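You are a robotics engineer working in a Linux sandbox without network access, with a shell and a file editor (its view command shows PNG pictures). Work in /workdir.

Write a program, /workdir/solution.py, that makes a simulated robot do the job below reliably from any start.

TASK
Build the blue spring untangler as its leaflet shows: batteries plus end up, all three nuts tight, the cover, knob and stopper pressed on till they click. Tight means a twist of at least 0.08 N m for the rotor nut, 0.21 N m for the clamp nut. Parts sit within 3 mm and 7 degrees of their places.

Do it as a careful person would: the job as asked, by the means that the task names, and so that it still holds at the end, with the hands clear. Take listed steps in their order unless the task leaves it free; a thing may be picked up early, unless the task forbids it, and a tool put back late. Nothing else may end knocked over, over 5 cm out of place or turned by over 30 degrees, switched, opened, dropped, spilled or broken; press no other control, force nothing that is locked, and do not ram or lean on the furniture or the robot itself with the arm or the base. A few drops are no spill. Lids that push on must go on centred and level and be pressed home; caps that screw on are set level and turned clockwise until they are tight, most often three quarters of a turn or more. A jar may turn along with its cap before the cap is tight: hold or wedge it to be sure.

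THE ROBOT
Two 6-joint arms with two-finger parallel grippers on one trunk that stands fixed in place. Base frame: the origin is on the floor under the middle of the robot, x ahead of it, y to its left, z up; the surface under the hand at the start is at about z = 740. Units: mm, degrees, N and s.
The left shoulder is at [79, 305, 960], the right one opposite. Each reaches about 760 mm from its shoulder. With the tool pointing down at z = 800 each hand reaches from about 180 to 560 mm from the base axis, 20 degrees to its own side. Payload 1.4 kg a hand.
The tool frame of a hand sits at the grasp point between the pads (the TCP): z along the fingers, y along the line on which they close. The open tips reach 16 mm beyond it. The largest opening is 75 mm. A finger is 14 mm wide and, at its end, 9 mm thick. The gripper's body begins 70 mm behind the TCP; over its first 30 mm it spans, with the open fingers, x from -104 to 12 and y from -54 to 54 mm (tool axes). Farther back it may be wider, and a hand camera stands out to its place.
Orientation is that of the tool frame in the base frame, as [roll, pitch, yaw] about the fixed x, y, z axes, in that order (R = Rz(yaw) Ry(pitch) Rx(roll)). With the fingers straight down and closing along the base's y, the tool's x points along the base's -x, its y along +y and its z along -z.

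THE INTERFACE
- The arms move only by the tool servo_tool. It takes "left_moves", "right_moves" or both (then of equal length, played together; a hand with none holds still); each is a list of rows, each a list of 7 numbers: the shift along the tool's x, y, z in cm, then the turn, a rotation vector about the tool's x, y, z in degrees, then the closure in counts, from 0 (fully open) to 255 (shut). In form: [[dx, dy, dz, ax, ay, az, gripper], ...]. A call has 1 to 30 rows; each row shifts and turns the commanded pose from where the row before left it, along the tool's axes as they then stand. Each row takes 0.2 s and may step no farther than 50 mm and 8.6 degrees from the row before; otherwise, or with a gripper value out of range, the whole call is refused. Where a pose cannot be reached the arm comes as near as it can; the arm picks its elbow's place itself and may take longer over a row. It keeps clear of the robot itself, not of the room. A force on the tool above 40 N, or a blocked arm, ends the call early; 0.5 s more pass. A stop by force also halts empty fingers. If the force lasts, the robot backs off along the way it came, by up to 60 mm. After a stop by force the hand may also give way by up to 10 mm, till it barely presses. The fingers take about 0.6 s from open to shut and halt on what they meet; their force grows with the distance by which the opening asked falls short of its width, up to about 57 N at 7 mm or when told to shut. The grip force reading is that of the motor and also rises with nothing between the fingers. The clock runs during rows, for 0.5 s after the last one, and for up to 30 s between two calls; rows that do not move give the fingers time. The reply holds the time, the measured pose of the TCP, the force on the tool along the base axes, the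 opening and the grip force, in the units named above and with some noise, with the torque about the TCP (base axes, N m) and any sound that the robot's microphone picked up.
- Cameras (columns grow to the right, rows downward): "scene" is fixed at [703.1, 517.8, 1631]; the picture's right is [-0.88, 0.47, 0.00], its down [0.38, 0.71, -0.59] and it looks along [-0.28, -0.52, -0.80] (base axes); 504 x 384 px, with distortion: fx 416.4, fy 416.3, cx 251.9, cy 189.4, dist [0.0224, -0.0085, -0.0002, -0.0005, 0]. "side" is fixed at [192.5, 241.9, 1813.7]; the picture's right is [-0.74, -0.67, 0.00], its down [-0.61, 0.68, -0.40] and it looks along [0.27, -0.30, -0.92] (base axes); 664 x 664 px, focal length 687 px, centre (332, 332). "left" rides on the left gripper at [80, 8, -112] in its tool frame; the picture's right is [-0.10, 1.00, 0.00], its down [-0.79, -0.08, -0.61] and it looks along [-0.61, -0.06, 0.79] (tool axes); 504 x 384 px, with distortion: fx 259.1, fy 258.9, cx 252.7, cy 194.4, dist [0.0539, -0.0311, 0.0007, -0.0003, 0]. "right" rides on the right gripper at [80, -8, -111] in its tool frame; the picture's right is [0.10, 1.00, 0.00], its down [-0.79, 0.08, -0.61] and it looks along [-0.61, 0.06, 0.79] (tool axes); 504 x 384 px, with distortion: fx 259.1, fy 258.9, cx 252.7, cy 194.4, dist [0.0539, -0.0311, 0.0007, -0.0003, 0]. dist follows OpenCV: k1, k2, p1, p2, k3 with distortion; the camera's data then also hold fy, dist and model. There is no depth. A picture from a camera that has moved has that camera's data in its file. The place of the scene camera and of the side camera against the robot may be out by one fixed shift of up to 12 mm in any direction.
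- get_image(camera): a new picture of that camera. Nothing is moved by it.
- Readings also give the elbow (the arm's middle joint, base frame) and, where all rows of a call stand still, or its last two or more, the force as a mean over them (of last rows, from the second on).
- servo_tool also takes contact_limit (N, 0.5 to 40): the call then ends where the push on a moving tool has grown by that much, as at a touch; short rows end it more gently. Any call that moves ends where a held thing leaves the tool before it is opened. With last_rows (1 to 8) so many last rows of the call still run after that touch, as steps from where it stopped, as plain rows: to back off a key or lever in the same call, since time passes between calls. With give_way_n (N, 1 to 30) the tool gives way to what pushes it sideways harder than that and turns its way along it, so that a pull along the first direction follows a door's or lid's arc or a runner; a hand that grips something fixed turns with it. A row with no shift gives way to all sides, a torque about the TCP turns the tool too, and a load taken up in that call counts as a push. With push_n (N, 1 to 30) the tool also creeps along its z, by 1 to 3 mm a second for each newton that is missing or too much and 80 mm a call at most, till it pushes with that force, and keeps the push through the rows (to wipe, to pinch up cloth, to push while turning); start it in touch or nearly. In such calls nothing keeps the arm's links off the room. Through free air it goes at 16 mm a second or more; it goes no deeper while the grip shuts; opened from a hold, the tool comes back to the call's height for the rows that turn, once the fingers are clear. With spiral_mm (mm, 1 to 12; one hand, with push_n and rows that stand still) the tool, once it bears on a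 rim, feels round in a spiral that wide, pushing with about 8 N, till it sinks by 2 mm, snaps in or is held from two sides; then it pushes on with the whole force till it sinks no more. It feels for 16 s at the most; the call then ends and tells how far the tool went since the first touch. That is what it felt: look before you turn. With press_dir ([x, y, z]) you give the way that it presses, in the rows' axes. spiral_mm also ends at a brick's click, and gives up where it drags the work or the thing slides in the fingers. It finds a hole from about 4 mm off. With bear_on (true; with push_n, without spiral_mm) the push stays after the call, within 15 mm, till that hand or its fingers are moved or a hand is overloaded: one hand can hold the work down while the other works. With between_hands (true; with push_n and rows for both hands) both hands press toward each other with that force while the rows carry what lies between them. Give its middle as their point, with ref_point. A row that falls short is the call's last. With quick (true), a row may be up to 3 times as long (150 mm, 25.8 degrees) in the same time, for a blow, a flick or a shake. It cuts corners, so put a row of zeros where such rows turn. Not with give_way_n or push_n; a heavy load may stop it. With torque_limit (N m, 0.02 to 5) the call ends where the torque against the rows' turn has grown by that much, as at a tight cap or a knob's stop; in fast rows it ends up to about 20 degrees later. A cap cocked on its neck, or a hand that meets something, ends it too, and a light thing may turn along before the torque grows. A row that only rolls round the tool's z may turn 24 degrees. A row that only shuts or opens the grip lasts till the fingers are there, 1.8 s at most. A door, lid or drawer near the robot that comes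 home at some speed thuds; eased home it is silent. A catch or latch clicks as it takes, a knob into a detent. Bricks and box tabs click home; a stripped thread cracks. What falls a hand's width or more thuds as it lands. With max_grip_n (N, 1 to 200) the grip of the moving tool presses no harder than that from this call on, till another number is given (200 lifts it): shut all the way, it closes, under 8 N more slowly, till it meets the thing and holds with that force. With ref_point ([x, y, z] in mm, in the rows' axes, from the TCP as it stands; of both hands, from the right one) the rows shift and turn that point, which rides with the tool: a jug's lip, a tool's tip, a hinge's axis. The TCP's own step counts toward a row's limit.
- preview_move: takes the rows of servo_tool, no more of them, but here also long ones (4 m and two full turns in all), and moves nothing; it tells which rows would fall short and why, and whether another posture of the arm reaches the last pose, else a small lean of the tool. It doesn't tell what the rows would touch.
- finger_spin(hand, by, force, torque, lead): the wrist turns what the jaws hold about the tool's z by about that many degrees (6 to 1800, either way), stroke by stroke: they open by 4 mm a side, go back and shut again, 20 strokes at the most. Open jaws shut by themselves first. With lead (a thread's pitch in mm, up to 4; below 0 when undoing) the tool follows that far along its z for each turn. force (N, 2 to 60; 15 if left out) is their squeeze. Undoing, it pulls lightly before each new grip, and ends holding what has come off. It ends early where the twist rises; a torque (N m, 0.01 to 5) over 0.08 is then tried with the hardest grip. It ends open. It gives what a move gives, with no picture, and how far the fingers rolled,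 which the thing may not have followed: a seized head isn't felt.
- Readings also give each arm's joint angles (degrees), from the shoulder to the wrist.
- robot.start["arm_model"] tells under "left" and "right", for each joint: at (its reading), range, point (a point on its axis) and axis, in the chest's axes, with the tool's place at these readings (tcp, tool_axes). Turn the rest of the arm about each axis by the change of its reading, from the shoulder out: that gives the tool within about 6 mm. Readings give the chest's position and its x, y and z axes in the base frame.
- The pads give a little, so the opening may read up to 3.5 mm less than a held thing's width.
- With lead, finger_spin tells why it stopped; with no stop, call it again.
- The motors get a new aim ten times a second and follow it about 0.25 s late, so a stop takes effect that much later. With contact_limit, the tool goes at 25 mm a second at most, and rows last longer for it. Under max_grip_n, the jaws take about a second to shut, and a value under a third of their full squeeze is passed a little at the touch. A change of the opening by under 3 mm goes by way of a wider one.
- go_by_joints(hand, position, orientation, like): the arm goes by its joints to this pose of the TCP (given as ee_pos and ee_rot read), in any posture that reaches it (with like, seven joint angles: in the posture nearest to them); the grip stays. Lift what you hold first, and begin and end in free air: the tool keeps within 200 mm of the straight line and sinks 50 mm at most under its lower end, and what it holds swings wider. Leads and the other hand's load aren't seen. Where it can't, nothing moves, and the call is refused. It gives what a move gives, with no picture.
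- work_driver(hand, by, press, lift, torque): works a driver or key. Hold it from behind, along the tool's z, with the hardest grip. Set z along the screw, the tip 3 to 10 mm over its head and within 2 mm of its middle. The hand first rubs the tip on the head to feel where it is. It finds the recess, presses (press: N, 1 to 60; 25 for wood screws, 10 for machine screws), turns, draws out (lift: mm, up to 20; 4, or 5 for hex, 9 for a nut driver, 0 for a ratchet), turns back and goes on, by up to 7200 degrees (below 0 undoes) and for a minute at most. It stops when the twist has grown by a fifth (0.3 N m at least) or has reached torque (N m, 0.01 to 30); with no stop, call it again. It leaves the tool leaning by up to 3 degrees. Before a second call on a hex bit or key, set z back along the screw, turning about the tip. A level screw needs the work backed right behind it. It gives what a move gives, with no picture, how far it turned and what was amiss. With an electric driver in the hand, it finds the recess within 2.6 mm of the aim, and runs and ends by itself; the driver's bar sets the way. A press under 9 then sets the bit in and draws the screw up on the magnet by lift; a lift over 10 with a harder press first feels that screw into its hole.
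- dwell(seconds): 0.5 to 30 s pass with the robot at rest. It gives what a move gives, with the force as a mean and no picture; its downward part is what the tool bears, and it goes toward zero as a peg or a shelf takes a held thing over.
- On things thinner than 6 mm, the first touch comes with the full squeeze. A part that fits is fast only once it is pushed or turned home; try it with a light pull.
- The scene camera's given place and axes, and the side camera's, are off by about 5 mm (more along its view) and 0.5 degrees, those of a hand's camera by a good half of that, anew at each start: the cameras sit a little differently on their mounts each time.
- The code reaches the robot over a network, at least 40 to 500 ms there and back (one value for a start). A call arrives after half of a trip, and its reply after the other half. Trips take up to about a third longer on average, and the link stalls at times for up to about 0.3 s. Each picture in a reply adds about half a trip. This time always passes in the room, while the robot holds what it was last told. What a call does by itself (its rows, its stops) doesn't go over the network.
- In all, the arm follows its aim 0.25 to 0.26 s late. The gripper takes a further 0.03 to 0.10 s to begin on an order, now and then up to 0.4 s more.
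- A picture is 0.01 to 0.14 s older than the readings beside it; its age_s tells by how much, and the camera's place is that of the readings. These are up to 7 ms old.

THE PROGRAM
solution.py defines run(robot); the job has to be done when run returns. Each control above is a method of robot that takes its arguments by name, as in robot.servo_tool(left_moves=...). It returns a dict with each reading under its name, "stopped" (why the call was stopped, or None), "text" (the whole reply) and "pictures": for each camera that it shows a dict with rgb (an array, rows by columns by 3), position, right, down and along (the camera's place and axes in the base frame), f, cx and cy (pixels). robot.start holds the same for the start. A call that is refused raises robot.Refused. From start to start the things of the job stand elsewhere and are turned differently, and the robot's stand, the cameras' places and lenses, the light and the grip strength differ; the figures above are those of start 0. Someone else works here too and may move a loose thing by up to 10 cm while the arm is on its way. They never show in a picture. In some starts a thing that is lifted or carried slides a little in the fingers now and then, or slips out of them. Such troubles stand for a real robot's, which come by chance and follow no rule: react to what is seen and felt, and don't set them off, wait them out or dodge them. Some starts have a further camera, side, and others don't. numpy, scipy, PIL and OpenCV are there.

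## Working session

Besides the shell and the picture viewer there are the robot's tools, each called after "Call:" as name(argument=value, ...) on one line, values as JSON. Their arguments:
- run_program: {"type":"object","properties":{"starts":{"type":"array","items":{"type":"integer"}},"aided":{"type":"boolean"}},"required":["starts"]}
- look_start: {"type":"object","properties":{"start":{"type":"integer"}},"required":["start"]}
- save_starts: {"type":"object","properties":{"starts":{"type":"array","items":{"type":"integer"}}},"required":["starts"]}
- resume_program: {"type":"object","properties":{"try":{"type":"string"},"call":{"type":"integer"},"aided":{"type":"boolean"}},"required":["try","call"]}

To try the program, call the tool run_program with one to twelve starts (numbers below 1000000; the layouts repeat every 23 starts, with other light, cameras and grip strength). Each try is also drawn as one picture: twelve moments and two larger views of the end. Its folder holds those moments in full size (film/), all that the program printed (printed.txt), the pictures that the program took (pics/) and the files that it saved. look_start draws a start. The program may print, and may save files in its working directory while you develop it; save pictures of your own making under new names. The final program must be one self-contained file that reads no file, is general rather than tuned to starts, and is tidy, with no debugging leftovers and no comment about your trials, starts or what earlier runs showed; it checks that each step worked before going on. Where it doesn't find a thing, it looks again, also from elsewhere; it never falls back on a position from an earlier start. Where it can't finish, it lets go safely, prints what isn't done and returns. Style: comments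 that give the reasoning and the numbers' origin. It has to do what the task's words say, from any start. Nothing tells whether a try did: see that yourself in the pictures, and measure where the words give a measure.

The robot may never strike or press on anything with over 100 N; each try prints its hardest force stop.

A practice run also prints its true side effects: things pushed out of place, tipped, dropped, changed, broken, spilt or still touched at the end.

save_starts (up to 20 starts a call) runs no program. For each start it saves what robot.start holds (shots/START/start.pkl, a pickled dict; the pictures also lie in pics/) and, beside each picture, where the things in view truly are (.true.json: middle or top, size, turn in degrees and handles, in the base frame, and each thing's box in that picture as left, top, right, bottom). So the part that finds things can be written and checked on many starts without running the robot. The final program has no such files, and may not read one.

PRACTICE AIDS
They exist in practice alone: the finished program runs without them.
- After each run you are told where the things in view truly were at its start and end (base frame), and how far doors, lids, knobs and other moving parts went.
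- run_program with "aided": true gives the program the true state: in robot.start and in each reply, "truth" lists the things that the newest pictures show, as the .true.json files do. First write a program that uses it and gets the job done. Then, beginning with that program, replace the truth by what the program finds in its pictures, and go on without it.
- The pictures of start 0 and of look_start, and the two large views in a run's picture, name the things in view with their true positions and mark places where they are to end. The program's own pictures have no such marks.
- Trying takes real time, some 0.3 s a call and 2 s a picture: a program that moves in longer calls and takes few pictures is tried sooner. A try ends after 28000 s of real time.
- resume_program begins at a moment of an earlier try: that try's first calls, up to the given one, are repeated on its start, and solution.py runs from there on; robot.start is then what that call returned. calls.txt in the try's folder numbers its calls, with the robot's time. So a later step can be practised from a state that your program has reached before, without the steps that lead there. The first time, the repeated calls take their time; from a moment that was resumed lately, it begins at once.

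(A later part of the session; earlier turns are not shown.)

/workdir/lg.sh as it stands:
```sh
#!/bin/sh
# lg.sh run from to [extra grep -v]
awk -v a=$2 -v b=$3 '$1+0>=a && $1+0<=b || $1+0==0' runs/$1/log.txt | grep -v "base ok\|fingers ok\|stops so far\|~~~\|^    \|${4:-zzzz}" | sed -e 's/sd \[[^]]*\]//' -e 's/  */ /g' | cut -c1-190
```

Call:
run_program(starts=[92,98,104,109,94,99,106,102,100,105,113], aided=true)

```text
start 92: the program ran to its end; ended at 1354 s after 417 calls; force stops 0; side effects: none; picture: runs/017_start92/film.png
truly, at the start (base frame, mm): battery cell middle [569.0, 79.0, 765.0], turned -48.0 degrees; beater peg middle [530.0, -442.0, 756.0], turned 145.0 degrees; battery cell middle [513.0, 144.0, 765.0], turned 168.0 degrees; beater peg middle [587.0, -424.0, 756.0], turned 83.0 degrees; spacer ring middle [508.0, 216.0, 745.0], turned 103.0 degrees; beater rotor middle [367.0, 182.0, 748.0], turned 138.0 degrees; untangler drum middle [467.0, -480.0, 770.0], turned 150.0 degrees; outlet chute middle [296.0, -284.0, 754.0], turned -169.0 degrees; spring cup middle [431.0, 55.0, 759.0], turned 11.0 degrees; drum plate middle [555.0, -278.0, 744.0], turned -2.0 degrees; feed hopper middle [530.0, -334.0, 761.0], turned -129.0 degrees; battery cover middle [675.0, 185.0, 754.0], turned -142.0 degrees; speed knob middle [331.0, 103.0, 749.0], turned 79.0 degrees; rotor nut middle [723.0, -454.0, 749.0], turned -96.0 degrees; clamp nut middle [363.0, -127.0, 748.0], turned 13.0 degrees; clamp nut middle [275.0, -137.0, 748.0], turned 101.0 degrees
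truly, at the end (base frame, mm): battery cell middle [569.0, 79.0, 765.0], turned -48.0 degrees; beater peg middle [530.0, -442.0, 756.0], turned 145.0 degrees; battery cell middle [513.0, 144.0, 765.0], turned 168.0 degrees; beater peg middle [587.0, -424.0, 756.0], turned 83.0 degrees; spacer ring middle [534.0, -145.0, 801.0], turned 6.0 degrees; beater rotor middle [535.0, -145.0, 814.0], turned 93.0 degrees; untangler drum middle [467.0, -480.0, 770.0], turned 150.0 degrees; outlet chute middle [296.0, -284.0, 754.0], turned -169.0 degrees; spring cup middle [431.0, 55.0, 759.0], turned 11.0 degrees; drum plate middle [555.0, -278.0, 744.0], turned -2.0 degrees; feed hopper middle [530.0, -334.0, 761.0], turned -129.0 degrees; battery cover middle [540.0, -43.0, 790.0], turned -90.0 degrees; speed knob middle [331.0, 103.0, 749.0], turned 79.0 degrees; rotor nut middle [535.0, -145.0, 824.0], turned -59.0 degrees; clamp nut middle [363.0, -127.0, 748.0], turned 13.0 degrees; clamp nut middle [275.0, -137.0, 748.0], turned 101.0 degrees
the spacer is not where it was
the fingers did not close right on the rotor nut
TimeoutError('time limit')
cpu 194 417 110 MB 325

start 98: the program ran to its end; ended at 456 s after 132 calls; force stops 0; side effects: none; picture: runs/017_start98/film.png
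truly, at the start (base frame, mm): battery cell middle [516.0, 422.0, 765.0], turned -54.0 degrees; beater peg middle [447.0, -36.0, 756.0], turned 15.0 degrees; battery cell middle [503.0, 243.0, 765.0], turned -78.0 degrees; beater peg middle [390.0, 100.0, 756.0], turned -45.0 degrees; spacer ring middle [328.0, 301.0, 745.0], turned 125.0 degrees; beater rotor middle [713.0, 370.0, 748.0], turned 178.0 degrees; untangler drum middle [448.0, -247.0, 770.0], turned 69.0 degrees; outlet chute middle [302.0, -246.0, 754.0], turned -151.0 degrees; spring cup middle [424.0, 329.0, 759.0], turned 3.0 degrees; drum plate middle [691.0, -281.0, 744.0], turned -98.0 degrees; feed hopper middle [548.0, -89.0, 761.0], turned -98.0 degrees; battery cover middle [345.0, 178.0, 754.0], turned -122.0 degrees; speed knob middle [304.0, -28.0, 749.0], turned -147.0 degrees; rotor nut middle [676.0, -177.0, 749.0], turned 169.0 degrees; clamp nut middle [556.0, 260.0, 748.0], turned 75.0 degrees; clamp nut middle [359.0, 3.0, 748.0], turned -88.0 degrees
truly, at the end (base frame, mm): battery cell middle [516.0, 422.0, 765.0], turned -54.0 degrees; beater peg middle [447.0, -36.0, 756.0], turned 15.0 degrees; battery cell middle [503.0, 243.0, 765.0], turned -78.0 degrees; beater peg middle [390.0, 100.0, 756.0], turned -45.0 degrees; spacer ring middle [535.0, 56.0, 801.0], turned -167.0 degrees; beater rotor middle [713.0, 370.0, 748.0], turned 178.0 degrees; untangler drum middle [448.0, -247.0, 770.0], turned 69.0 degrees; outlet chute middle [302.0, -246.0, 754.0], turned -151.0 degrees; spring cup middle [424.0, 329.0, 759.0], turned 3.0 degrees; drum plate middle [691.0, -281.0, 744.0], turned -98.0 degrees; feed hopper middle [548.0, -89.0, 761.0], turned -98.0 degrees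; battery cover middle [540.0, 157.0, 790.0], turned -91.0 degrees; speed knob middle [304.0, -28.0, 749.0], turned -147.0 degrees; rotor nut middle [676.0, -177.0, 749.0], turned 169.0 degrees; clamp nut middle [556.0, 260.0, 748.0], turned 75.0 degrees; clamp nut middle [359.0, 3.0, 748.0], turned -88.0 degrees
no free way
Refused('-20 is not a number from 0 to 255')
cpu 130 131 49 MB 308

start 104: the program ran to its end; ended at 1352 s after 462 calls; force stops 0; side effects: none; picture: runs/017_start104/film.png
truly, at the start (base frame, mm): battery cell middle [541.0, 451.0, 765.0], turned 165.0 degrees; beater peg middle [296.0, 316.0, 756.0], turned -131.0 degrees; battery cell middle [598.0, 505.0, 765.0], turned -40.0 degrees; beater peg middle [347.0, 332.0, 756.0], turned 5.0 degrees; spacer ring middle [590.0, 571.0, 745.0], turned 76.0 degrees; beater rotor middle [536.0, 668.0, 748.0], turned 138.0 degrees; untangler drum middle [484.0, -59.0, 770.0], turned 40.0 degrees; outlet chute middle [378.0, -63.0, 754.0], turned 46.0 degrees; spring cup middle [616.0, 376.0, 759.0], turned -90.0 degrees; drum plate middle [579.0, 122.0, 744.0], turned 2.0 degrees; feed hopper middle [294.0, 130.0, 761.0], turned 24.0 degrees; battery cover middle [699.0, 615.0, 754.0], turned 128.0 degrees; speed knob middle [456.0, 456.0, 749.0], turned 1.0 degrees; rotor nut middle [511.0, 40.0, 749.0], turned 97.0 degrees; clamp nut middle [363.0, 273.0, 748.0], turned 128.0 degrees; clamp nut middle [356.0, 219.0, 748.0], turned -19.0 degrees
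truly, at the end (base frame, mm): battery cell middle [541.0, 451.0, 765.0], turned 165.0 degrees; beater peg middle [296.0, 316.0, 756.0], turned -131.0 degrees; battery cell middle [598.0, 505.0, 765.0], turned -40.0 degrees; beater peg middle [347.0, 332.0, 756.0], turned 5.0 degrees; spacer ring middle [533.0, 255.0, 801.0], turned 59.0 degrees; beater rotor middle [534.0, 255.0, 814.0], turned 90.0 degrees; untangler drum middle [484.0, -59.0, 770.0], turned 40.0 degrees; outlet chute middle [378.0, -63.0, 754.0], turned 46.0 degrees; spring cup middle [616.0, 376.0, 759.0], turned -90.0 degrees; drum plate middle [579.0, 122.0, 744.0], turned 2.0 degrees; feed hopper middle [294.0, 130.0, 761.0], turned 24.0 degrees; battery cover middle [537.0, 357.0, 790.0], turned 91.0 degrees; speed knob middle [456.0, 456.0, 749.0], turned 1.0 degrees; rotor nut middle [534.0, 255.0, 824.0], turned 40.0 degrees; clamp nut middle [363.0, 273.0, 748.0], turned 128.0 degrees; clamp nut middle [356.0, 219.0, 748.0], turned -19.0 degrees
the left arm was stopped: stopped in row 12 (left hand): the arm was blocked; the commanded pose is now the measured one
the fingers did not close right on the rotor nut
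TimeoutError('time limit')
cpu 179 462 117 MB 326

start 109: the program ran to its end; ended at 1350 s after 414 calls; force stops 0; side effects: tangle peg1 is still touched; picture: runs/017_start109/film.png
truly, at the start (base frame, mm): battery cell middle [432.0, 275.0, 765.0], turned 5.0 degrees; beater peg middle [442.0, -263.0, 765.0], turned -80.0 degrees; battery cell middle [597.0, 187.0, 765.0], turned 8.0 degrees; beater peg middle [362.0, -195.0, 756.0], turned -76.0 degrees; spacer ring middle [420.0, 57.0, 745.0], turned -57.0 degrees; beater rotor middle [745.0, 256.0, 748.0], turned 120.0 degrees; untangler drum middle [548.0, -411.0, 770.0], turned 179.0 degrees; outlet chute middle [645.0, -425.0, 754.0], turned -178.0 degrees; spring cup middle [375.0, 198.0, 759.0], turned 165.0 degrees; drum plate middle [605.0, -232.0, 744.0], turned 12.0 degrees; feed hopper middle [330.0, -322.0, 761.0], turned 151.0 degrees; battery cover middle [567.0, 81.0, 754.0], turned -99.0 degrees; speed knob middle [367.0, 101.0, 749.0], turned -102.0 degrees; rotor nut middle [411.0, -397.0, 749.0], turned 15.0 degrees; clamp nut middle [429.0, -130.0, 748.0], turned 89.0 degrees; clamp nut middle [488.0, 86.0, 748.0], turned -40.0 degrees
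truly, at the end (base frame, mm): battery cell middle [432.0, 275.0, 765.0], turned 5.0 degrees; beater peg middle [584.0, -80.0, 831.0], turned 16.0 degrees; battery cell middle [597.0, 187.0, 765.0], turned 8.0 degrees; beater peg middle [584.0, -105.0, 923.0], turned -56.0 degrees; spacer ring middle [585.0, -95.0, 801.0], turned -87.0 degrees; beater rotor middle [585.0, -95.0, 814.0], turned 93.0 degrees; untangler drum middle [548.0, -411.0, 770.0], turned 179.0 degrees; outlet chute middle [645.0, -425.0, 754.0], turned -178.0 degrees; spring cup middle [375.0, 198.0, 759.0], turned 165.0 degrees; drum plate middle [605.0, -232.0, 744.0], turned 12.0 degrees; feed hopper middle [330.0, -322.0, 761.0], turned 151.0 degrees; battery cover middle [590.0, 7.0, 790.0], turned -90.0 degrees; speed knob middle [367.0, 101.0, 749.0], turned -102.0 degrees; rotor nut middle [585.0, -95.0, 824.0], turned 68.0 degrees; clamp nut middle [429.0, -130.0, 748.0], turned 89.0 degrees; clamp nut middle [546.0, 85.0, 748.0], turned -40.0 degrees
TimeoutError('time limit')
cpu 171 414 107 MB 309

start 94: the program ran to its end; ended at 1353 s after 471 calls; force stops 0; side effects: tangle nut1 is still touched; picture: runs/017_start94/film.png
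truly, at the start (base frame, mm): battery cell middle [561.0, 133.0, 765.0], turned -85.0 degrees; beater peg middle [571.0, -413.0, 756.0], turned 75.0 degrees; battery cell middle [313.0, 110.0, 765.0], turned -9.0 degrees; beater peg middle [293.0, -452.0, 756.0], turned 176.0 degrees; spacer ring middle [368.0, -124.0, 745.0], turned -18.0 degrees; beater rotor middle [621.0, 231.0, 748.0], turned -85.0 degrees; untangler drum middle [709.0, -426.0, 770.0], turned -72.0 degrees; outlet chute middle [421.0, 51.0, 754.0], turned -68.0 degrees; spring cup middle [423.0, 153.0, 759.0], turned 35.0 degrees; drum plate middle [571.0, -289.0, 744.0], turned 89.0 degrees; feed hopper middle [326.0, -206.0, 761.0], turned 90.0 degrees; battery cover middle [562.0, 39.0, 754.0], turned -85.0 degrees; speed knob middle [302.0, -3.0, 749.0], turned -138.0 degrees; rotor nut middle [432.0, -458.0, 749.0], turned -135.0 degrees; clamp nut middle [365.0, 73.0, 748.0], turned -91.0 degrees; clamp nut middle [375.0, -5.0, 748.0], turned -35.0 degrees
truly, at the end (base frame, mm): battery cell middle [561.0, 133.0, 765.0], turned -85.0 degrees; beater peg middle [571.0, -413.0, 756.0], turned 75.0 degrees; battery cell middle [313.0, 110.0, 765.0], turned -9.0 degrees; beater peg middle [293.0, -452.0, 756.0], turned 176.0 degrees; spacer ring middle [368.0, -124.0, 745.0], turned -18.0 degrees; beater rotor middle [621.0, 231.0, 748.0], turned -85.0 degrees; untangler drum middle [532.0, -145.0, 826.0], turned -91.0 degrees; outlet chute middle [421.0, 51.0, 754.0], turned -68.0 degrees; spring cup middle [423.0, 153.0, 759.0], turned 35.0 degrees; drum plate middle [534.0, -146.0, 861.0], turned 89.0 degrees; feed hopper middle [326.0, -206.0, 761.0], turned 90.0 degrees;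 battery cover middle [562.0, 39.0, 754.0], turned -85.0 degrees; speed knob middle [302.0, -3.0, 749.0], turned -138.0 degrees; rotor nut middle [432.0, -458.0, 749.0], turned -135.0 degrees; clamp nut middle [533.0, -191.0, 873.0], turned 93.0 degrees; clamp nut middle [534.0, -101.0, 874.0], turned 76.0 degrees
TimeoutError('time limit')
cpu 153 471 100 MB 318

start 99: the program ran to its end; ended at 1352 s after 419 calls; force stops 0; side effects: tangle nut1 is still touched; picture: runs/017_start99/film.png
truly, at the start (base frame, mm): battery cell middle [673.0, 392.0, 765.0], turned 40.0 degrees; beater peg middle [280.0, 181.0, 756.0], turned 2.0 degrees; battery cell middle [558.0, 231.0, 765.0], turned -170.0 degrees; beater peg middle [587.0, -91.0, 756.0], turned 158.0 degrees; spacer ring middle [355.0, 330.0, 745.0], turned -20.0 degrees; beater rotor middle [449.0, 296.0, 748.0], turned 84.0 degrees; untangler drum middle [652.0, -199.0, 770.0], turned 113.0 degrees; outlet chute middle [313.0, -3.0, 754.0], turned 106.0 degrees; spring cup middle [587.0, 318.0, 759.0], turned -33.0 degrees; drum plate middle [541.0, -215.0, 744.0], turned -94.0 degrees; feed hopper middle [377.0, -260.0, 761.0], turned -176.0 degrees; battery cover middle [463.0, 385.0, 754.0], turned -136.0 degrees; speed knob middle [625.0, 86.0, 749.0], turned 146.0 degrees; rotor nut middle [308.0, 46.0, 749.0], turned 36.0 degrees; clamp nut middle [362.0, 212.0, 748.0], turned 104.0 degrees; clamp nut middle [328.0, 159.0, 748.0], turned -15.0 degrees
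truly, at the end (base frame, mm): battery cell middle [673.0, 392.0, 765.0], turned 40.0 degrees; beater peg middle [280.0, 181.0, 756.0], turned 2.0 degrees; battery cell middle [558.0, 231.0, 765.0], turned -170.0 degrees; beater peg middle [587.0, -91.0, 756.0], turned 158.0 degrees; spacer ring middle [355.0, 330.0, 745.0], turned -20.0 degrees; beater rotor middle [449.0, 296.0, 748.0], turned 84.0 degrees; untangler drum middle [533.0, 54.0, 826.0], turned -90.0 degrees; outlet chute middle [313.0, -3.0, 754.0], turned 106.0 degrees; spring cup middle [587.0, 318.0, 759.0], turned -33.0 degrees; drum plate middle [535.0, 56.0, 860.0], turned -90.0 degrees; feed hopper middle [377.0, -260.0, 761.0], turned -176.0 degrees; battery cover middle [463.0, 385.0, 754.0], turned -136.0 degrees; speed knob middle [374.0, 12.0, 749.0], turned 134.0 degrees; rotor nut middle [308.0, 46.0, 749.0], turned 36.0 degrees; clamp nut middle [535.0, 10.0, 873.0], turned -27.0 degrees; clamp nut middle [535.0, 100.0, 874.0], turned -93.0 degrees
the clamp nut is not to be made out on its thread
TimeoutError('time limit')
cpu 176 419 107 MB 291

start 106: the program ran to its end; ended at 1320 s after 424 calls; force stops 0; side effects: tangle nut0 is still touched; picture: runs/017_start106/film.png
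truly, at the start (base frame, mm): battery cell middle [553.0, 495.0, 765.0], turned 95.0 degrees; beater peg middle [398.0, 232.0, 756.0], turned 32.0 degrees; battery cell middle [470.0, 553.0, 765.0], turned 37.0 degrees; beater peg middle [359.0, 194.0, 756.0], turned -29.0 degrees; spacer ring middle [624.0, 304.0, 745.0], turned 154.0 degrees; beater rotor middle [632.0, 619.0, 748.0], turned 172.0 degrees; untangler drum middle [595.0, 114.0, 770.0], turned -64.0 degrees; outlet chute middle [629.0, -16.0, 753.0], turned -30.0 degrees; spring cup middle [340.0, 449.0, 759.0], turned 22.0 degrees; drum plate middle [681.0, -37.0, 744.0], turned 24.0 degrees; feed hopper middle [296.0, 133.0, 761.0], turned -18.0 degrees; battery cover middle [441.0, 445.0, 754.0], turned -111.0 degrees; speed knob middle [317.0, 350.0, 749.0], turned -45.0 degrees; rotor nut middle [322.0, 269.0, 749.0], turned 128.0 degrees; clamp nut middle [549.0, 589.0, 748.0], turned 127.0 degrees; clamp nut middle [475.0, -65.0, 748.0], turned 166.0 degrees
truly, at the end (base frame, mm): battery cell middle [553.0, 495.0, 765.0], turned 95.0 degrees; beater peg middle [398.0, 232.0, 756.0], turned 32.0 degrees; battery cell middle [470.0, 553.0, 765.0], turned 37.0 degrees; beater peg middle [359.0, 194.0, 756.0], turned -29.0 degrees; spacer ring middle [624.0, 304.0, 745.0], turned 154.0 degrees; beater rotor middle [632.0, 619.0, 748.0], turned 172.0 degrees; untangler drum middle [532.0, 255.0, 826.0], turned -91.0 degrees; outlet chute middle [629.0, -16.0, 753.0], turned -30.0 degrees; spring cup middle [340.0, 449.0, 759.0], turned 22.0 degrees; drum plate middle [535.0, 255.0, 861.0], turned 90.0 degrees; feed hopper middle [296.0, 133.0, 761.0], turned -18.0 degrees; battery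 cover middle [441.0, 445.0, 754.0], turned -111.0 degrees; speed knob middle [317.0, 350.0, 749.0], turned -45.0 degrees; rotor nut middle [322.0, 269.0, 749.0], turned 128.0 degrees; clamp nut middle [535.0, 300.0, 874.0], turned -47.0 degrees; clamp nut middle [535.0, 210.0, 873.0], turned 62.0 degrees
the left arm stays 6 mm from where it is sent
the clamp nut is not to be made out on its thread
the clamp nut is not to be made out on its thread
the clamp nut is not to be made out on its thread
the left arm was stopped: stopped in row 19 (left hand): the held thing left the tool; the commanded pose is now the measured one
Hopeless('too many')
cpu 166 424 105 MB 273

start 102: the program ran to its end; ended at 1355 s after 376 calls; force stops 0; side effects: none; picture: runs/017_start102/film.png
truly, at the start (base frame, mm): battery cell middle [558.0, 131.0, 765.0], turned -36.0 degrees; beater peg middle [614.0, -436.0, 756.0], turned -112.0 degrees; battery cell middle [593.0, 191.0, 765.0], turned -99.0 degrees; beater peg middle [464.0, -180.0, 756.0], turned 78.0 degrees; spacer ring middle [311.0, 218.0, 745.0], turned -64.0 degrees; beater rotor middle [412.0, 188.0, 748.0], turned -146.0 degrees; untangler drum middle [646.0, -326.0, 770.0], turned 51.0 degrees; outlet chute middle [458.0, -398.0, 754.0], turned -82.0 degrees; spring cup middle [403.0, 111.0, 759.0], turned -5.0 degrees; drum plate middle [570.0, -239.0, 744.0], turned 0.0 degrees; feed hopper middle [504.0, -205.0, 758.0], turned 62.0 degrees; battery cover middle [345.0, -31.0, 754.0], turned 32.0 degrees; speed knob middle [494.0, 176.0, 749.0], turned -125.0 degrees; rotor nut middle [354.0, -121.0, 749.0], turned -109.0 degrees; clamp nut middle [291.0, -217.0, 748.0],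 turned -137.0 degrees; clamp nut middle [350.0, 43.0, 748.0], turned -16.0 degrees
truly, at the end (base frame, mm): battery cell middle [558.0, 131.0, 765.0], turned -36.0 degrees; beater peg middle [614.0, -436.0, 756.0], turned -112.0 degrees; battery cell middle [593.0, 191.0, 765.0], turned -99.0 degrees; beater peg middle [464.0, -180.0, 756.0], turned 78.0 degrees; spacer ring middle [311.0, 218.0, 745.0], turned -64.0 degrees; beater rotor middle [412.0, 188.0, 748.0], turned -146.0 degrees; untangler drum middle [534.0, -96.0, 826.0], turned -89.0 degrees; outlet chute middle [458.0, -398.0, 754.0], turned -82.0 degrees; spring cup middle [403.0, 111.0, 759.0], turned -5.0 degrees; drum plate middle [535.0, -95.0, 860.0], turned 90.0 degrees; feed hopper middle [504.0, -205.0, 758.0], turned 62.0 degrees; battery cover middle [345.0, -31.0, 754.0], turned 32.0 degrees; speed knob middle [494.0, 176.0, 749.0], turned -125.0 degrees; rotor nut middle [354.0, -121.0, 749.0], turned -109.0 degrees; clamp nut middle [535.0, -140.0, 873.0], turned -80.0 degrees; clamp nut middle [535.0, -50.0, 874.0], turned 32.0 degrees
the right arm was stopped: stopped in row 16 (right hand): the held thing left the tool; the commanded pose is now the measured one
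TimeoutError('time limit')
cpu 176 376 94 MB 325

start 100: the program ran to its end; ended at 942 s after 316 calls; force stops 0; side effects: none; picture: runs/017_start100/film.png
truly, at the start (base frame, mm): battery cell middle [520.0, 176.0, 765.0], turned -67.0 degrees; beater peg middle [339.0, -342.0, 756.0], turned -53.0 degrees; battery cell middle [591.0, 128.0, 765.0], turned 170.0 degrees; beater peg middle [559.0, -246.0, 756.0], turned -94.0 degrees; spacer ring middle [415.0, 247.0, 745.0], turned 156.0 degrees; beater rotor middle [469.0, 309.0, 748.0], turned 75.0 degrees; untangler drum middle [545.0, -323.0, 770.0], turned -49.0 degrees; outlet chute middle [330.0, -29.0, 754.0], turned 53.0 degrees; spring cup middle [357.0, 259.0, 759.0], turned -82.0 degrees; drum plate middle [559.0, -164.0, 744.0], turned 2.0 degrees; feed hopper middle [468.0, -407.0, 761.0], turned -105.0 degrees; battery cover middle [602.0, 216.0, 754.0], turned -158.0 degrees; speed knob middle [674.0, 257.0, 749.0], turned 172.0 degrees; rotor nut middle [613.0, -91.0, 749.0], turned 61.0 degrees; clamp nut middle [296.0, -126.0, 748.0], turned 124.0 degrees; clamp nut middle [367.0, 143.0, 748.0], turned 15.0 degrees
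truly, at the end (base frame, mm): battery cell middle [520.0, 176.0, 765.0], turned -67.0 degrees; beater peg middle [339.0, -342.0, 756.0], turned -53.0 degrees; battery cell middle [591.0, 128.0, 765.0], turned 170.0 degrees; beater peg middle [559.0, -246.0, 756.0], turned -94.0 degrees; spacer ring middle [535.0, -44.0, 801.0], turned 157.0 degrees; beater rotor middle [458.0, 309.0, 748.0], turned 77.0 degrees; untangler drum middle [545.0, -323.0, 770.0], turned -49.0 degrees; outlet chute middle [330.0, -29.0, 754.0], turned 53.0 degrees; spring cup middle [357.0, 259.0, 759.0], turned -82.0 degrees; drum plate middle [559.0, -164.0, 744.0], turned 2.0 degrees; feed hopper middle [468.0, -407.0, 761.0], turned -105.0 degrees; battery cover middle [602.0, 216.0, 754.0], turned -158.0 degrees; speed knob middle [674.0, 257.0, 749.0], turned 172.0 degrees; rotor nut middle [613.0, -91.0, 749.0], turned 61.0 degrees; clamp nut middle [296.0, -126.0, 748.0], turned 124.0 degrees; clamp nut middle [367.0, 143.0, 748.0], turned 15.0 degrees
Hopeless('the rotor would not go in')
cpu 298 316 111 MB 291

start 105: the program ran to its end; ended at 667 s after 187 calls; force stops 0; side effects: none; picture: runs/017_start105/film.png
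truly, at the start (base frame, mm): battery cell middle [569.0, 392.0, 765.0], turned -174.0 degrees; beater peg middle [522.0, -62.0, 765.0], turned 111.0 degrees; battery cell middle [545.0, 251.0, 765.0], turned -17.0 degrees; beater peg middle [596.0, -154.0, 756.0], turned 59.0 degrees; spacer ring middle [653.0, 371.0, 745.0], turned -65.0 degrees; beater rotor middle [385.0, 346.0, 748.0], turned -109.0 degrees; untangler drum middle [526.0, -169.0, 770.0], turned -72.0 degrees; outlet chute middle [306.0, 200.0, 754.0], turned 34.0 degrees; spring cup middle [604.0, 294.0, 759.0], turned -170.0 degrees; drum plate middle [551.0, -67.0, 744.0], turned 4.0 degrees; feed hopper middle [439.0, -260.0, 761.0], turned -64.0 degrees; battery cover middle [425.0, 260.0, 754.0], turned -21.0 degrees; speed knob middle [489.0, 415.0, 749.0], turned 33.0 degrees; rotor nut middle [419.0, -53.0, 758.0], turned 130.0 degrees; clamp nut middle [344.0, 412.0, 748.0], turned -180.0 degrees; clamp nut middle [340.0, 6.0, 748.0], turned 23.0 degrees
truly, at the end (base frame, mm): battery cell middle [569.0, 392.0, 765.0], turned -174.0 degrees; beater peg middle [522.0, -62.0, 765.0], turned 111.0 degrees; battery cell middle [545.0, 251.0, 765.0], turned -17.0 degrees; beater peg middle [596.0, -154.0, 756.0], turned 59.0 degrees; spacer ring middle [535.0, 56.0, 801.0], turned -80.0 degrees; beater rotor middle [535.0, 55.0, 814.0], turned 89.0 degrees; untangler drum middle [526.0, -169.0, 770.0], turned -72.0 degrees; outlet chute middle [306.0, 200.0, 754.0], turned 34.0 degrees; spring cup middle [604.0, 294.0, 759.0], turned -170.0 degrees; drum plate middle [551.0, -67.0, 744.0], turned 4.0 degrees; feed hopper middle [439.0, -260.0, 761.0], turned -64.0 degrees; battery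 cover middle [425.0, 260.0, 754.0], turned -21.0 degrees; speed knob middle [489.0, 415.0, 749.0], turned 33.0 degrees; rotor nut middle [419.0, -53.0, 758.0], turned 130.0 degrees; clamp nut middle [344.0, 412.0, 748.0], turned -180.0 degrees; clamp nut middle [340.0, 6.0, 748.0], turned 23.0 degrees
Hopeless('not to be found: peg')
cpu 228 187 81 MB 698

start 113: the program ran to its end; ended at 1344 s after 439 calls; force stops 1, the hardest at 40 N; side effects: none; picture: runs/017_start113/film.png
truly, at the start (base frame, mm): battery cell middle [476.0, 326.0, 765.0], turned 52.0 degrees; beater peg middle [563.0, -294.0, 756.0], turned 48.0 degrees; battery cell middle [334.0, 120.0, 765.0], turned -16.0 degrees; beater peg middle [449.0, -336.0, 756.0], turned -154.0 degrees; spacer ring middle [497.0, 160.0, 745.0], turned -124.0 degrees; beater rotor middle [558.0, 230.0, 748.0], turned -67.0 degrees; untangler drum middle [524.0, -352.0, 770.0], turned 180.0 degrees; outlet chute middle [306.0, -216.0, 754.0], turned 131.0 degrees; spring cup middle [642.0, 243.0, 759.0], turned 93.0 degrees; drum plate middle [564.0, -225.0, 744.0], turned 16.0 degrees; feed hopper middle [576.0, -230.0, 770.0], turned -65.0 degrees; battery cover middle [320.0, 324.0, 754.0], turned 122.0 degrees; speed knob middle [561.0, 131.0, 749.0], turned -66.0 degrees; rotor nut middle [338.0, -72.0, 749.0], turned -13.0 degrees; clamp nut middle [311.0, 219.0, 748.0], turned 36.0 degrees; clamp nut middle [326.0, -117.0, 748.0], turned 16.0 degrees
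truly, at the end (base frame, mm): battery cell middle [476.0, 326.0, 765.0], turned 52.0 degrees; beater peg middle [534.0, -62.0, 831.0], turned 45.0 degrees; battery cell middle [334.0, 120.0, 765.0], turned -16.0 degrees; beater peg middle [534.0, -30.0, 831.0], turned -22.0 degrees; spacer ring middle [534.0, -45.0, 801.0], turned -108.0 degrees; beater rotor middle [534.0, -46.0, 814.0], turned -89.0 degrees; untangler drum middle [532.0, -46.0, 826.0], turned -89.0 degrees; outlet chute middle [313.0, -210.0, 754.0], turned 132.0 degrees; spring cup middle [444.0, -46.0, 769.0], turned 90.0 degrees; drum plate middle [564.0, -225.0, 744.0], turned 16.0 degrees; feed hopper middle [576.0, -230.0, 770.0], turned -65.0 degrees; battery cover middle [320.0, 324.0, 754.0], turned 122.0 degrees; speed knob middle [561.0, 131.0, 749.0], turned -66.0 degrees; rotor nut middle [338.0, -72.0, 749.0], turned -13.0 degrees; clamp nut middle [311.0, 219.0, 748.0], turned 36.0 degrees; clamp nut middle [326.0, -117.0, 748.0], turned 16.0 degrees
no free way
the left arm was stopped: stopped in row 1 (left hand): the force on the tool passed its limit at 40 N (the readings are from after the stop); the commanded pose is now the measured one
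the cup is not where it was
the fingers did not close right on the chute
Hopeless('not to be found: chute')
cpu 369 439 165 MB 778
```

```bash
cd /workdir && for s in 92 109; do echo == $s; ./lg.sh 017_start$s 0 9999 "settle\|travel\|part ok\|prove\|park" | head -230; done
```

```text
== 92
 0 0s survey
 0 0s calibrate left 
 9 26s calibrate right 
 19 63s search 
 29 121s STEP 3 battery cover cpu 60
 29 121s do battery cover
 29 121s inspect battery cover
 33 138s plan battery cover battery cover battery cover left cost 8 -52/52>-1/52 open 56/50 tcp [ 7. -0. 24.] final True cpu 67
 33 138s take battery cover 
 45 172s grip 0 w 39.5 force 28.3
 47 176s insert battery cover 
 49 187s watch 
 50 191s align 3.0
 54 201s align 1.5
 61 214s bear [ 3.4 102.1 39.9] lean 0.5 yaw -179.8 w 39.5 F [-0.6, 1.5, -1.3]
 63 226s bear [ 3.9 101.5 42.6] lean 0.0 yaw 179.8 w 39.4 F [0.7, -1.3, 2.4]
 64 229s align 1.5
 67 235s bear [ 4. 102.6 39.5] lean 0.1 yaw 179.9 w 39.4 F [-0.9, 1.6, -0.5]
 68 237s bear [ 4.9 103.5 35.6] lean 0.1 yaw -180.0 w 39.4 F [-1.2, 1.3, 2.1]
 68 237s press 
 69 239s bear [ 4.2 102.7 35.1] lean 0.4 yaw -179.8 w 39.4 F [1.8, -1.4, 2.8]
 70 241s key: heard snap
 70 241s bear [ 3.3 102.2 32.8] lean 0.5 yaw 180.0 w 39.4 F [1.8, -0.4, 5.5]
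 70 241s let_go 49.8
 72 244s grip 50 w 49.3 force 0.1
 73 250s confirm battery cover left
 75 250s STEP 4 spacer cpu 75
 75 250s do spacer
 75 250s inspect spacer
 79 264s plan spacer spacer spacer left cost 1 -2/10>-51/10 open 40/40 tcp [ 1. 0. 19.] final False cpu 84
 79 264s shift_aside spacer 
 79 264s take spacer 
 81 276s l part BAD sh 0.00 pr 0.04 n 101 d 213 dx [ 0.3 -0.6 -0. 0. 0. -0. ] -> [-28.9 364.8 0. ] lean 0.0 yaw -1.1 | err [-48.5 -32.7 -0. ] true tilt 0 yaw -164
 81 276s SETBACK the spacer is not where it was
 81 276s recover
 86 288s search 
 88 293s inspect spacer
 92 303s plan spacer spacer spacer left cost 1 80/10>-51/10 open 40/40 tcp [ 0.2 1. 19. ] final False cpu 96
 92 303s shift_aside spacer 
 92 303s take spacer 
 101 332s grip 0 w 22.9 force 27.8
 103 336s set_down 39.6
 108 354s bear [-233.5 113.2 0.1] lean 0.4 yaw -129.8 w 22.9 F [1.3, -1.7, 1.2]
 108 354s let_go 39.6
 110 356s grip 40 w 39.8 force 0.1
 111 361s inspect spacer
 115 371s plan spacer spacer spacer right cost 7 60/20>89/20 open 40/28 tcp [-0.5 -0.9 20. ] final True cpu 107
 115 371s take spacer 
 124 404s grip 0 w 22.8 force 26.9
 126 408s insert spacer 
 128 419s watch 
 129 425s align 3.0
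 137 440s align 1.8
 140 444s align 1.5
 147 456s bear [-0.1 -1.5 70.2] lean 0.5 yaw 30.1 w 22.8 F [2.7, 1.3, -0.4]
 148 459s bear [-0. -1.7 56.1] lean 0.3 yaw 29.9 w 22.8 F [-3.0, -0.2, 0.5]
 148 459s let_go 27.6
 150 461s grip 28 w 27.5 force 0.1
 151 466s confirm spacer right
 153 466s STEP 5 rotor cpu 116
 153 466s do rotor
 153 466s inspect rotor
 158 487s plan rotor rotor rotor right cost 3 67/30>-61/30 open 62/62 tcp [-2.8 -1. 20. ] final False cpu 139
 158 487s shift_aside rotor 
 158 487s take rotor 
 168 524s grip 0 w 43.0 force 27.3
 170 528s set_down 61.5
 175 551s bear [-158.4 -369.5 4. ] lean 0.6 yaw -79.9 w 43.0 F [0.3, -0.1, 2.7]
 175 551s let_go 61.5
 177 553s grip 62 w 61.2 force 0.0
 178 558s inspect rotor
 182 571s plan rotor rotor rotor right cost 2 -1/15>79/15 open 62/62 tcp [ 0. 0. 20.] final True cpu 151
 182 571s take rotor 
 189 592s grip 0 w 43.1 force 26.0
 191 595s r base BAD sh 0.43 pr 0.41 n 56 d 482 dx [ 0.6 0.3 0.7 0.1 0. -0.1] 
 191 595s insert rotor 
 193 607s watch 
 194 615s align 3.0
 204 632s align 1.8
 212 646s align 1.5
 215 651s bear [-0.5 0.7 69.7] lean 0.3 yaw 180.0 w 43.1 F [1.6, 2.2, -0.4]
 216 654s bear [-0.4 -0.7 65.1] lean 0.2 yaw -179.7 w 43.1 F [-1.7, -1.0, -0.2]
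 216 654s let_go 61.5
 218 656s grip 62 w 61.2 force 0.1
 219 661s confirm rotor right
 221 661s STEP 6 rotor nut cpu 161
 221 661s do rotor nut
 221 661s inspect rotor nut
 226 683s plan rotor nut rotor nut rotor nut right cost 7 -29/52>9/52 open 34/34 tcp [-6.9 4. 26. ] final True cpu 167
 226 683s take rotor nut 
 228 689s r part BAD sh 0.50 pr 0.47 n 14 d 195 dx [ 0.7 0.7 0. 0. -0. 0. ] -> [ 189.6 -313. 0. ] lean 0.0 yaw 2.2 | err [ 2. -4.5 0. ] true tilt 0 yaw -6
 235 707s grip 0 w 16.5 force 27.1
 237 711s insert rotor nut 
 239 723s watch 
 240 728s align 3.0
 243 735s align 1.5
 246 740s bear [-0.9 -0.5 81.9] lean 0.5 yaw 40.0 w 16.4 F [1.7, 0.9, 0.0]
 247 743s bear [-1.8 0.4 79.6] lean 0.4 yaw 40.3 w 16.4 F [-1.3, -1.1, 4.0]
 247 743s let_go 33.8
 249 745s grip 34 w 33.6 force 0.1
 250 750s confirm rotor nut right
 252 750s screw rotor nut
 252 750s swing rotor nut right 385.0>335.0 open 27.8 tilt 64 cpu 175
 257 771s measure height 6.40 base 0.5
 258 771s measure height 6.09 base 0.3
 258 771s run_down -0.6
 278 849s measure height 4.95 base 0.4
 299 931s measure height 3.92 base 0.4
 320 1012s measure height 2.70 base 0.5
 343 1098s measure height 1.66 base 0.4
 366 1185s measure height 0.49 base 0.4
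 377 1231s SETBACK the fingers did not close right on the rotor nut
 377 1231s recover
 378 1232s text: stopped (right hand): the held thing left the tool; the commanded pose is now the measured one []
 378 1232s key: stopped (right hand) the held thing left the tool; the commanded pose is now the measured one
 382 1242s screw rotor nut
 382 1242s swing rotor nut right 385.0>335.0 open 27.8 tilt 64 cpu 188
 387 1264s measure height 0.30 base 1.0
 391 1273s measure height 0.08 base 0.5
 391 1273s run_down -0.6
 403 1320s measure height 0.16 base 0.4
 403 1320s tighten
 404 1321s grip 0 w 16.4 force 56.9
 412 1336s twists True 0.05 0.12 0.2 0.09 0.11 0.16 0.16 0.3 grip 56.7
 415 1341s measure height 0.09 base 0.4
 416 1347s STEP 7 peg cpu 192
 416 1347s do peg
 416 1347s inspect peg
 File "solution.py", line 1800, in visit
 File "solution.py", line 2317, in g
 File "solution.py", line 795, in send
 File "solution.py", line 2287, in call
TimeoutError: time limit

== 109
 0 0s survey
 0 0s calibrate left 
 11 29s calibrate right 
 20 65s search 
 28 103s STEP 3 battery cover cpu 42
 28 103s do battery cover
 28 103s inspect battery cover
 32 126s plan battery cover battery cover battery cover left cost 8 -8/52>1/52 open 56/50 tcp [ 7. -0. 24.] final True cpu 57
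 32 126s take battery cover 
 41 155s grip 0 w 39.6 force 27.8
 43 158s insert battery cover 
 44 165s watch 
 45 170s align 3.0
 51 182s align 1.5
 54 188s bear [ 2.6 101.1 38. ] lean 0.6 yaw 179.9 w 39.6 F [1.3, 0.6, 0.1]
 55 190s key: heard snap
 55 190s bear [ 3.8 102.2 36. ] lean 0.2 yaw 179.9 w 39.6 F [1.3, 0.2, 0.0]
 55 190s press 
 55 190s let_go 49.8
 57 193s grip 50 w 49.4 force 0.1
 58 199s confirm battery cover left
 60 199s STEP 4 spacer cpu 64
 60 199s do spacer
 60 199s inspect spacer
 65 218s plan spacer spacer spacer right cost 9 42/40>1/40 open 40/28 tcp [-3.8 -3.2 19. ] final True cpu 72
 65 218s take spacer 
 74 244s grip 0 w 22.5 force 28.0
 76 248s insert spacer 
 77 255s watch 
 78 260s align 3.0
 82 269s align 1.8
 85 273s align 1.5
 88 279s bear [-0.5 -0.2 68.9] lean 0.3 yaw -40.0 w 22.5 F [1.1, 0.0, -0.8]
 89 282s bear [-0.2 -0.8 55.5] lean 0.2 yaw -39.9 w 22.6 F [2.0, 1.5, -0.3]
 89 282s let_go 27.6
 91 284s grip 28 w 27.7 force 0.1
 92 290s confirm spacer right
 94 290s r part BAD sh 1.00 pr 0.97 n 10 d 210 dx [-0.8 0.5 0.2 0.1 0.1 0. ] -> [-0.4 -1.2 55.6] lean 1.5 yaw -39.9 | err [ 0.9 -1.6 -0.5] true tilt 0 yaw -9
 94 290s STEP 5 rotor cpu 77
 94 290s do rotor
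 94 290s inspect rotor
 98 302s plan rotor rotor rotor left cost 11 1/49>-9/49 open 62/62 tcp [ 6.1 -3.5 18. ] final False cpu 91
 98 302s shift_aside rotor 
 98 302s take rotor 
 107 341s grip 0 w 43.9 force 26.3
 109 345s set_down 61.5
 117 374s bear [ -1.2 111.1 65.1] lean 0.2 yaw -159.8 w 43.9 F [0.5, 0.0, 0.0]
 117 374s let_go 61.5
 119 376s grip 62 w 61.8 force 0.0
 120 382s inspect rotor
 124 396s plan rotor rotor rotor right cost 16 25/70>1/70 open 56/52 tcp [11. -0. 15.] final True cpu 108
 124 396s take rotor 
 135 437s grip 0 w 44.6 force 27.9
 137 440s insert rotor 
 138 448s watch 
 139 455s align 3.0
 143 464s align 1.8
 147 471s align 1.5
 150 477s bear [-1. -0.5 72.4] lean 0.6 yaw 179.7 w 44.6 F [1.3, 1.6, 0.0]
 152 490s bear [-0.6 0.9 65.7] lean 1.2 yaw -179.5 w 44.6 F [3.4, 1.5, 0.5]
 153 492s bear [-0.6 1.1 65.7] lean 0.6 yaw -179.8 w 44.6 F [2.4, 1.2, -0.1]
 153 492s let_go 51.5
 155 494s grip 52 w 51.5 force 0.1
 156 500s confirm rotor right
 158 500s STEP 6 rotor nut cpu 115
 158 500s do rotor nut
 158 500s inspect rotor nut
 162 518s plan rotor nut rotor nut rotor nut right cost 4 -51/35>1/35 open 34/28 tcp [-2.6 3.1 28. ] final True cpu 122
 162 518s take rotor nut 
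 169 534s grip 0 w 16.6 force 26.3
 171 538s insert rotor nut 
 174 556s watch 
 175 561s align 3.0
 176 561s l part BAD sh 0.55 pr 0.39 n 33 d 304 dx [ 1.2 -0.9 -0.9 -0.1 -0.2 0. ] -> [ -2. -0.2 147.2] lean 0.4 yaw 49.9 | err [-0.5 -1.6 0.2] true tilt 0 yaw 157
 176 561s l part BAD sh 0.51 pr 0.37 n 35 d 304 dx [ 1.1 -1.1 -1. 1. 0.8 0. ] -> [ -2. -0.2 147.2] lean 0.4 yaw 49.9 | err [-0.5 -1.6 0.2] true tilt 0 yaw 157
 178 567s align 1.5
 185 580s bear [-0. -0.1 80.5] lean 0.4 yaw 50.0 w 16.6 F [-2.0, -0.9, 0.4]
 186 583s bear [-0.5 0.2 79.9] lean 0.3 yaw 49.9 w 16.6 F [-2.7, -2.4, 2.2]
 186 583s let_go 27.8
 188 585s grip 28 w 27.7 force 0.1
 189 590s confirm rotor nut right
 191 590s screw rotor nut
 191 590s swing rotor nut right 385.0>335.0 open 27.8 tilt 64 cpu 134
 197 618s measure height 6.70 base 0.5
 199 621s measure height 6.25 base 0.3
 199 621s run_down -0.6
 221 706s measure height 5.09 base 0.3
 240 782s measure height 3.99 base 0.3
 261 866s measure height 2.73 base 0.3
 282 948s measure height 1.67 base 0.4
 302 1028s measure height 0.44 base 0.4
 321 1103s measure height 0.19 base 0.3
 321 1103s tighten
 322 1104s grip 0 w 16.4 force 57.5
 338 1136s twists False 0.03 0.09 0.13 0.24 0.18 0.1 0.09 0.18 0.21 0.11 0.26 0.09 0.17 0.01 0.03 0.06 grip 57.0
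 341 1142s measure height 0.15 base 0.4
 342 1144s grip 0 w 16.1 force 57.1
 347 1154s twists True 0.01 0.13 0.23 0.17 0.21 grip 57.3
 352 1165s measure height 0.15 base 0.4
 353 1170s STEP 7 peg cpu 144
 353 1170s do peg
 353 1170s inspect peg
 357 1185s plan peg peg peg right cost 6 -29/43>72/43 open 24/24 tcp [-5.2 3. 37. ] final True cpu 152
 357 1185s take peg 
 365 1206s grip 0 w 6.9 force 45.4
 367 1209s insert peg 
 369 1220s watch 
 370 1226s align 3.0
 375 1239s align 1.5
 378 1244s bear [-1.7 14.8 78.8] lean 0.5 yaw 101.0 w 6.9 F [2.1, 0.7, 1.5]
 380 1257s bear [-0.4 14.7 81.9] lean 0.5 yaw 100.6 w 6.9 F [2.0, 0.0, 2.3]
 382 1263s align 1.5
 389 1275s bear [-2. 15.5 75.7] lean 1.0 yaw 100.9 w 7.2 F [4.7, 0.7, 0.4]
 390 1278s bear [-1.2 16.3 74.9] lean 0.2 yaw 100.5 w 7.2 F [1.8, 0.2, 2.2]
 390 1278s let_go 24.4
 392 1280s grip 24 w 24.4 force 0.1
 393 1285s confirm peg right
 395 1285s STEP 8 peg cpu 159
 395 1285s do peg
 395 1285s inspect peg
 400 1307s plan peg peg peg right cost 7 -48/40>-28/40 open 24/14 tcp [-3.2 3.8 38. ] final True cpu 169
 400 1307s take peg 
 409 1330s grip 0 w 7.4 force 44.9
 411 1334s insert peg 
 413 1345s watch 
 414 1350s line 2317, in g
 File "solution.py", line 2034, in watch
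 File "solution.py", line 2317, in g
 File "solution.py", line 795, in send
 File "solution.py", line 2287, in call
TimeoutError: time limit
```

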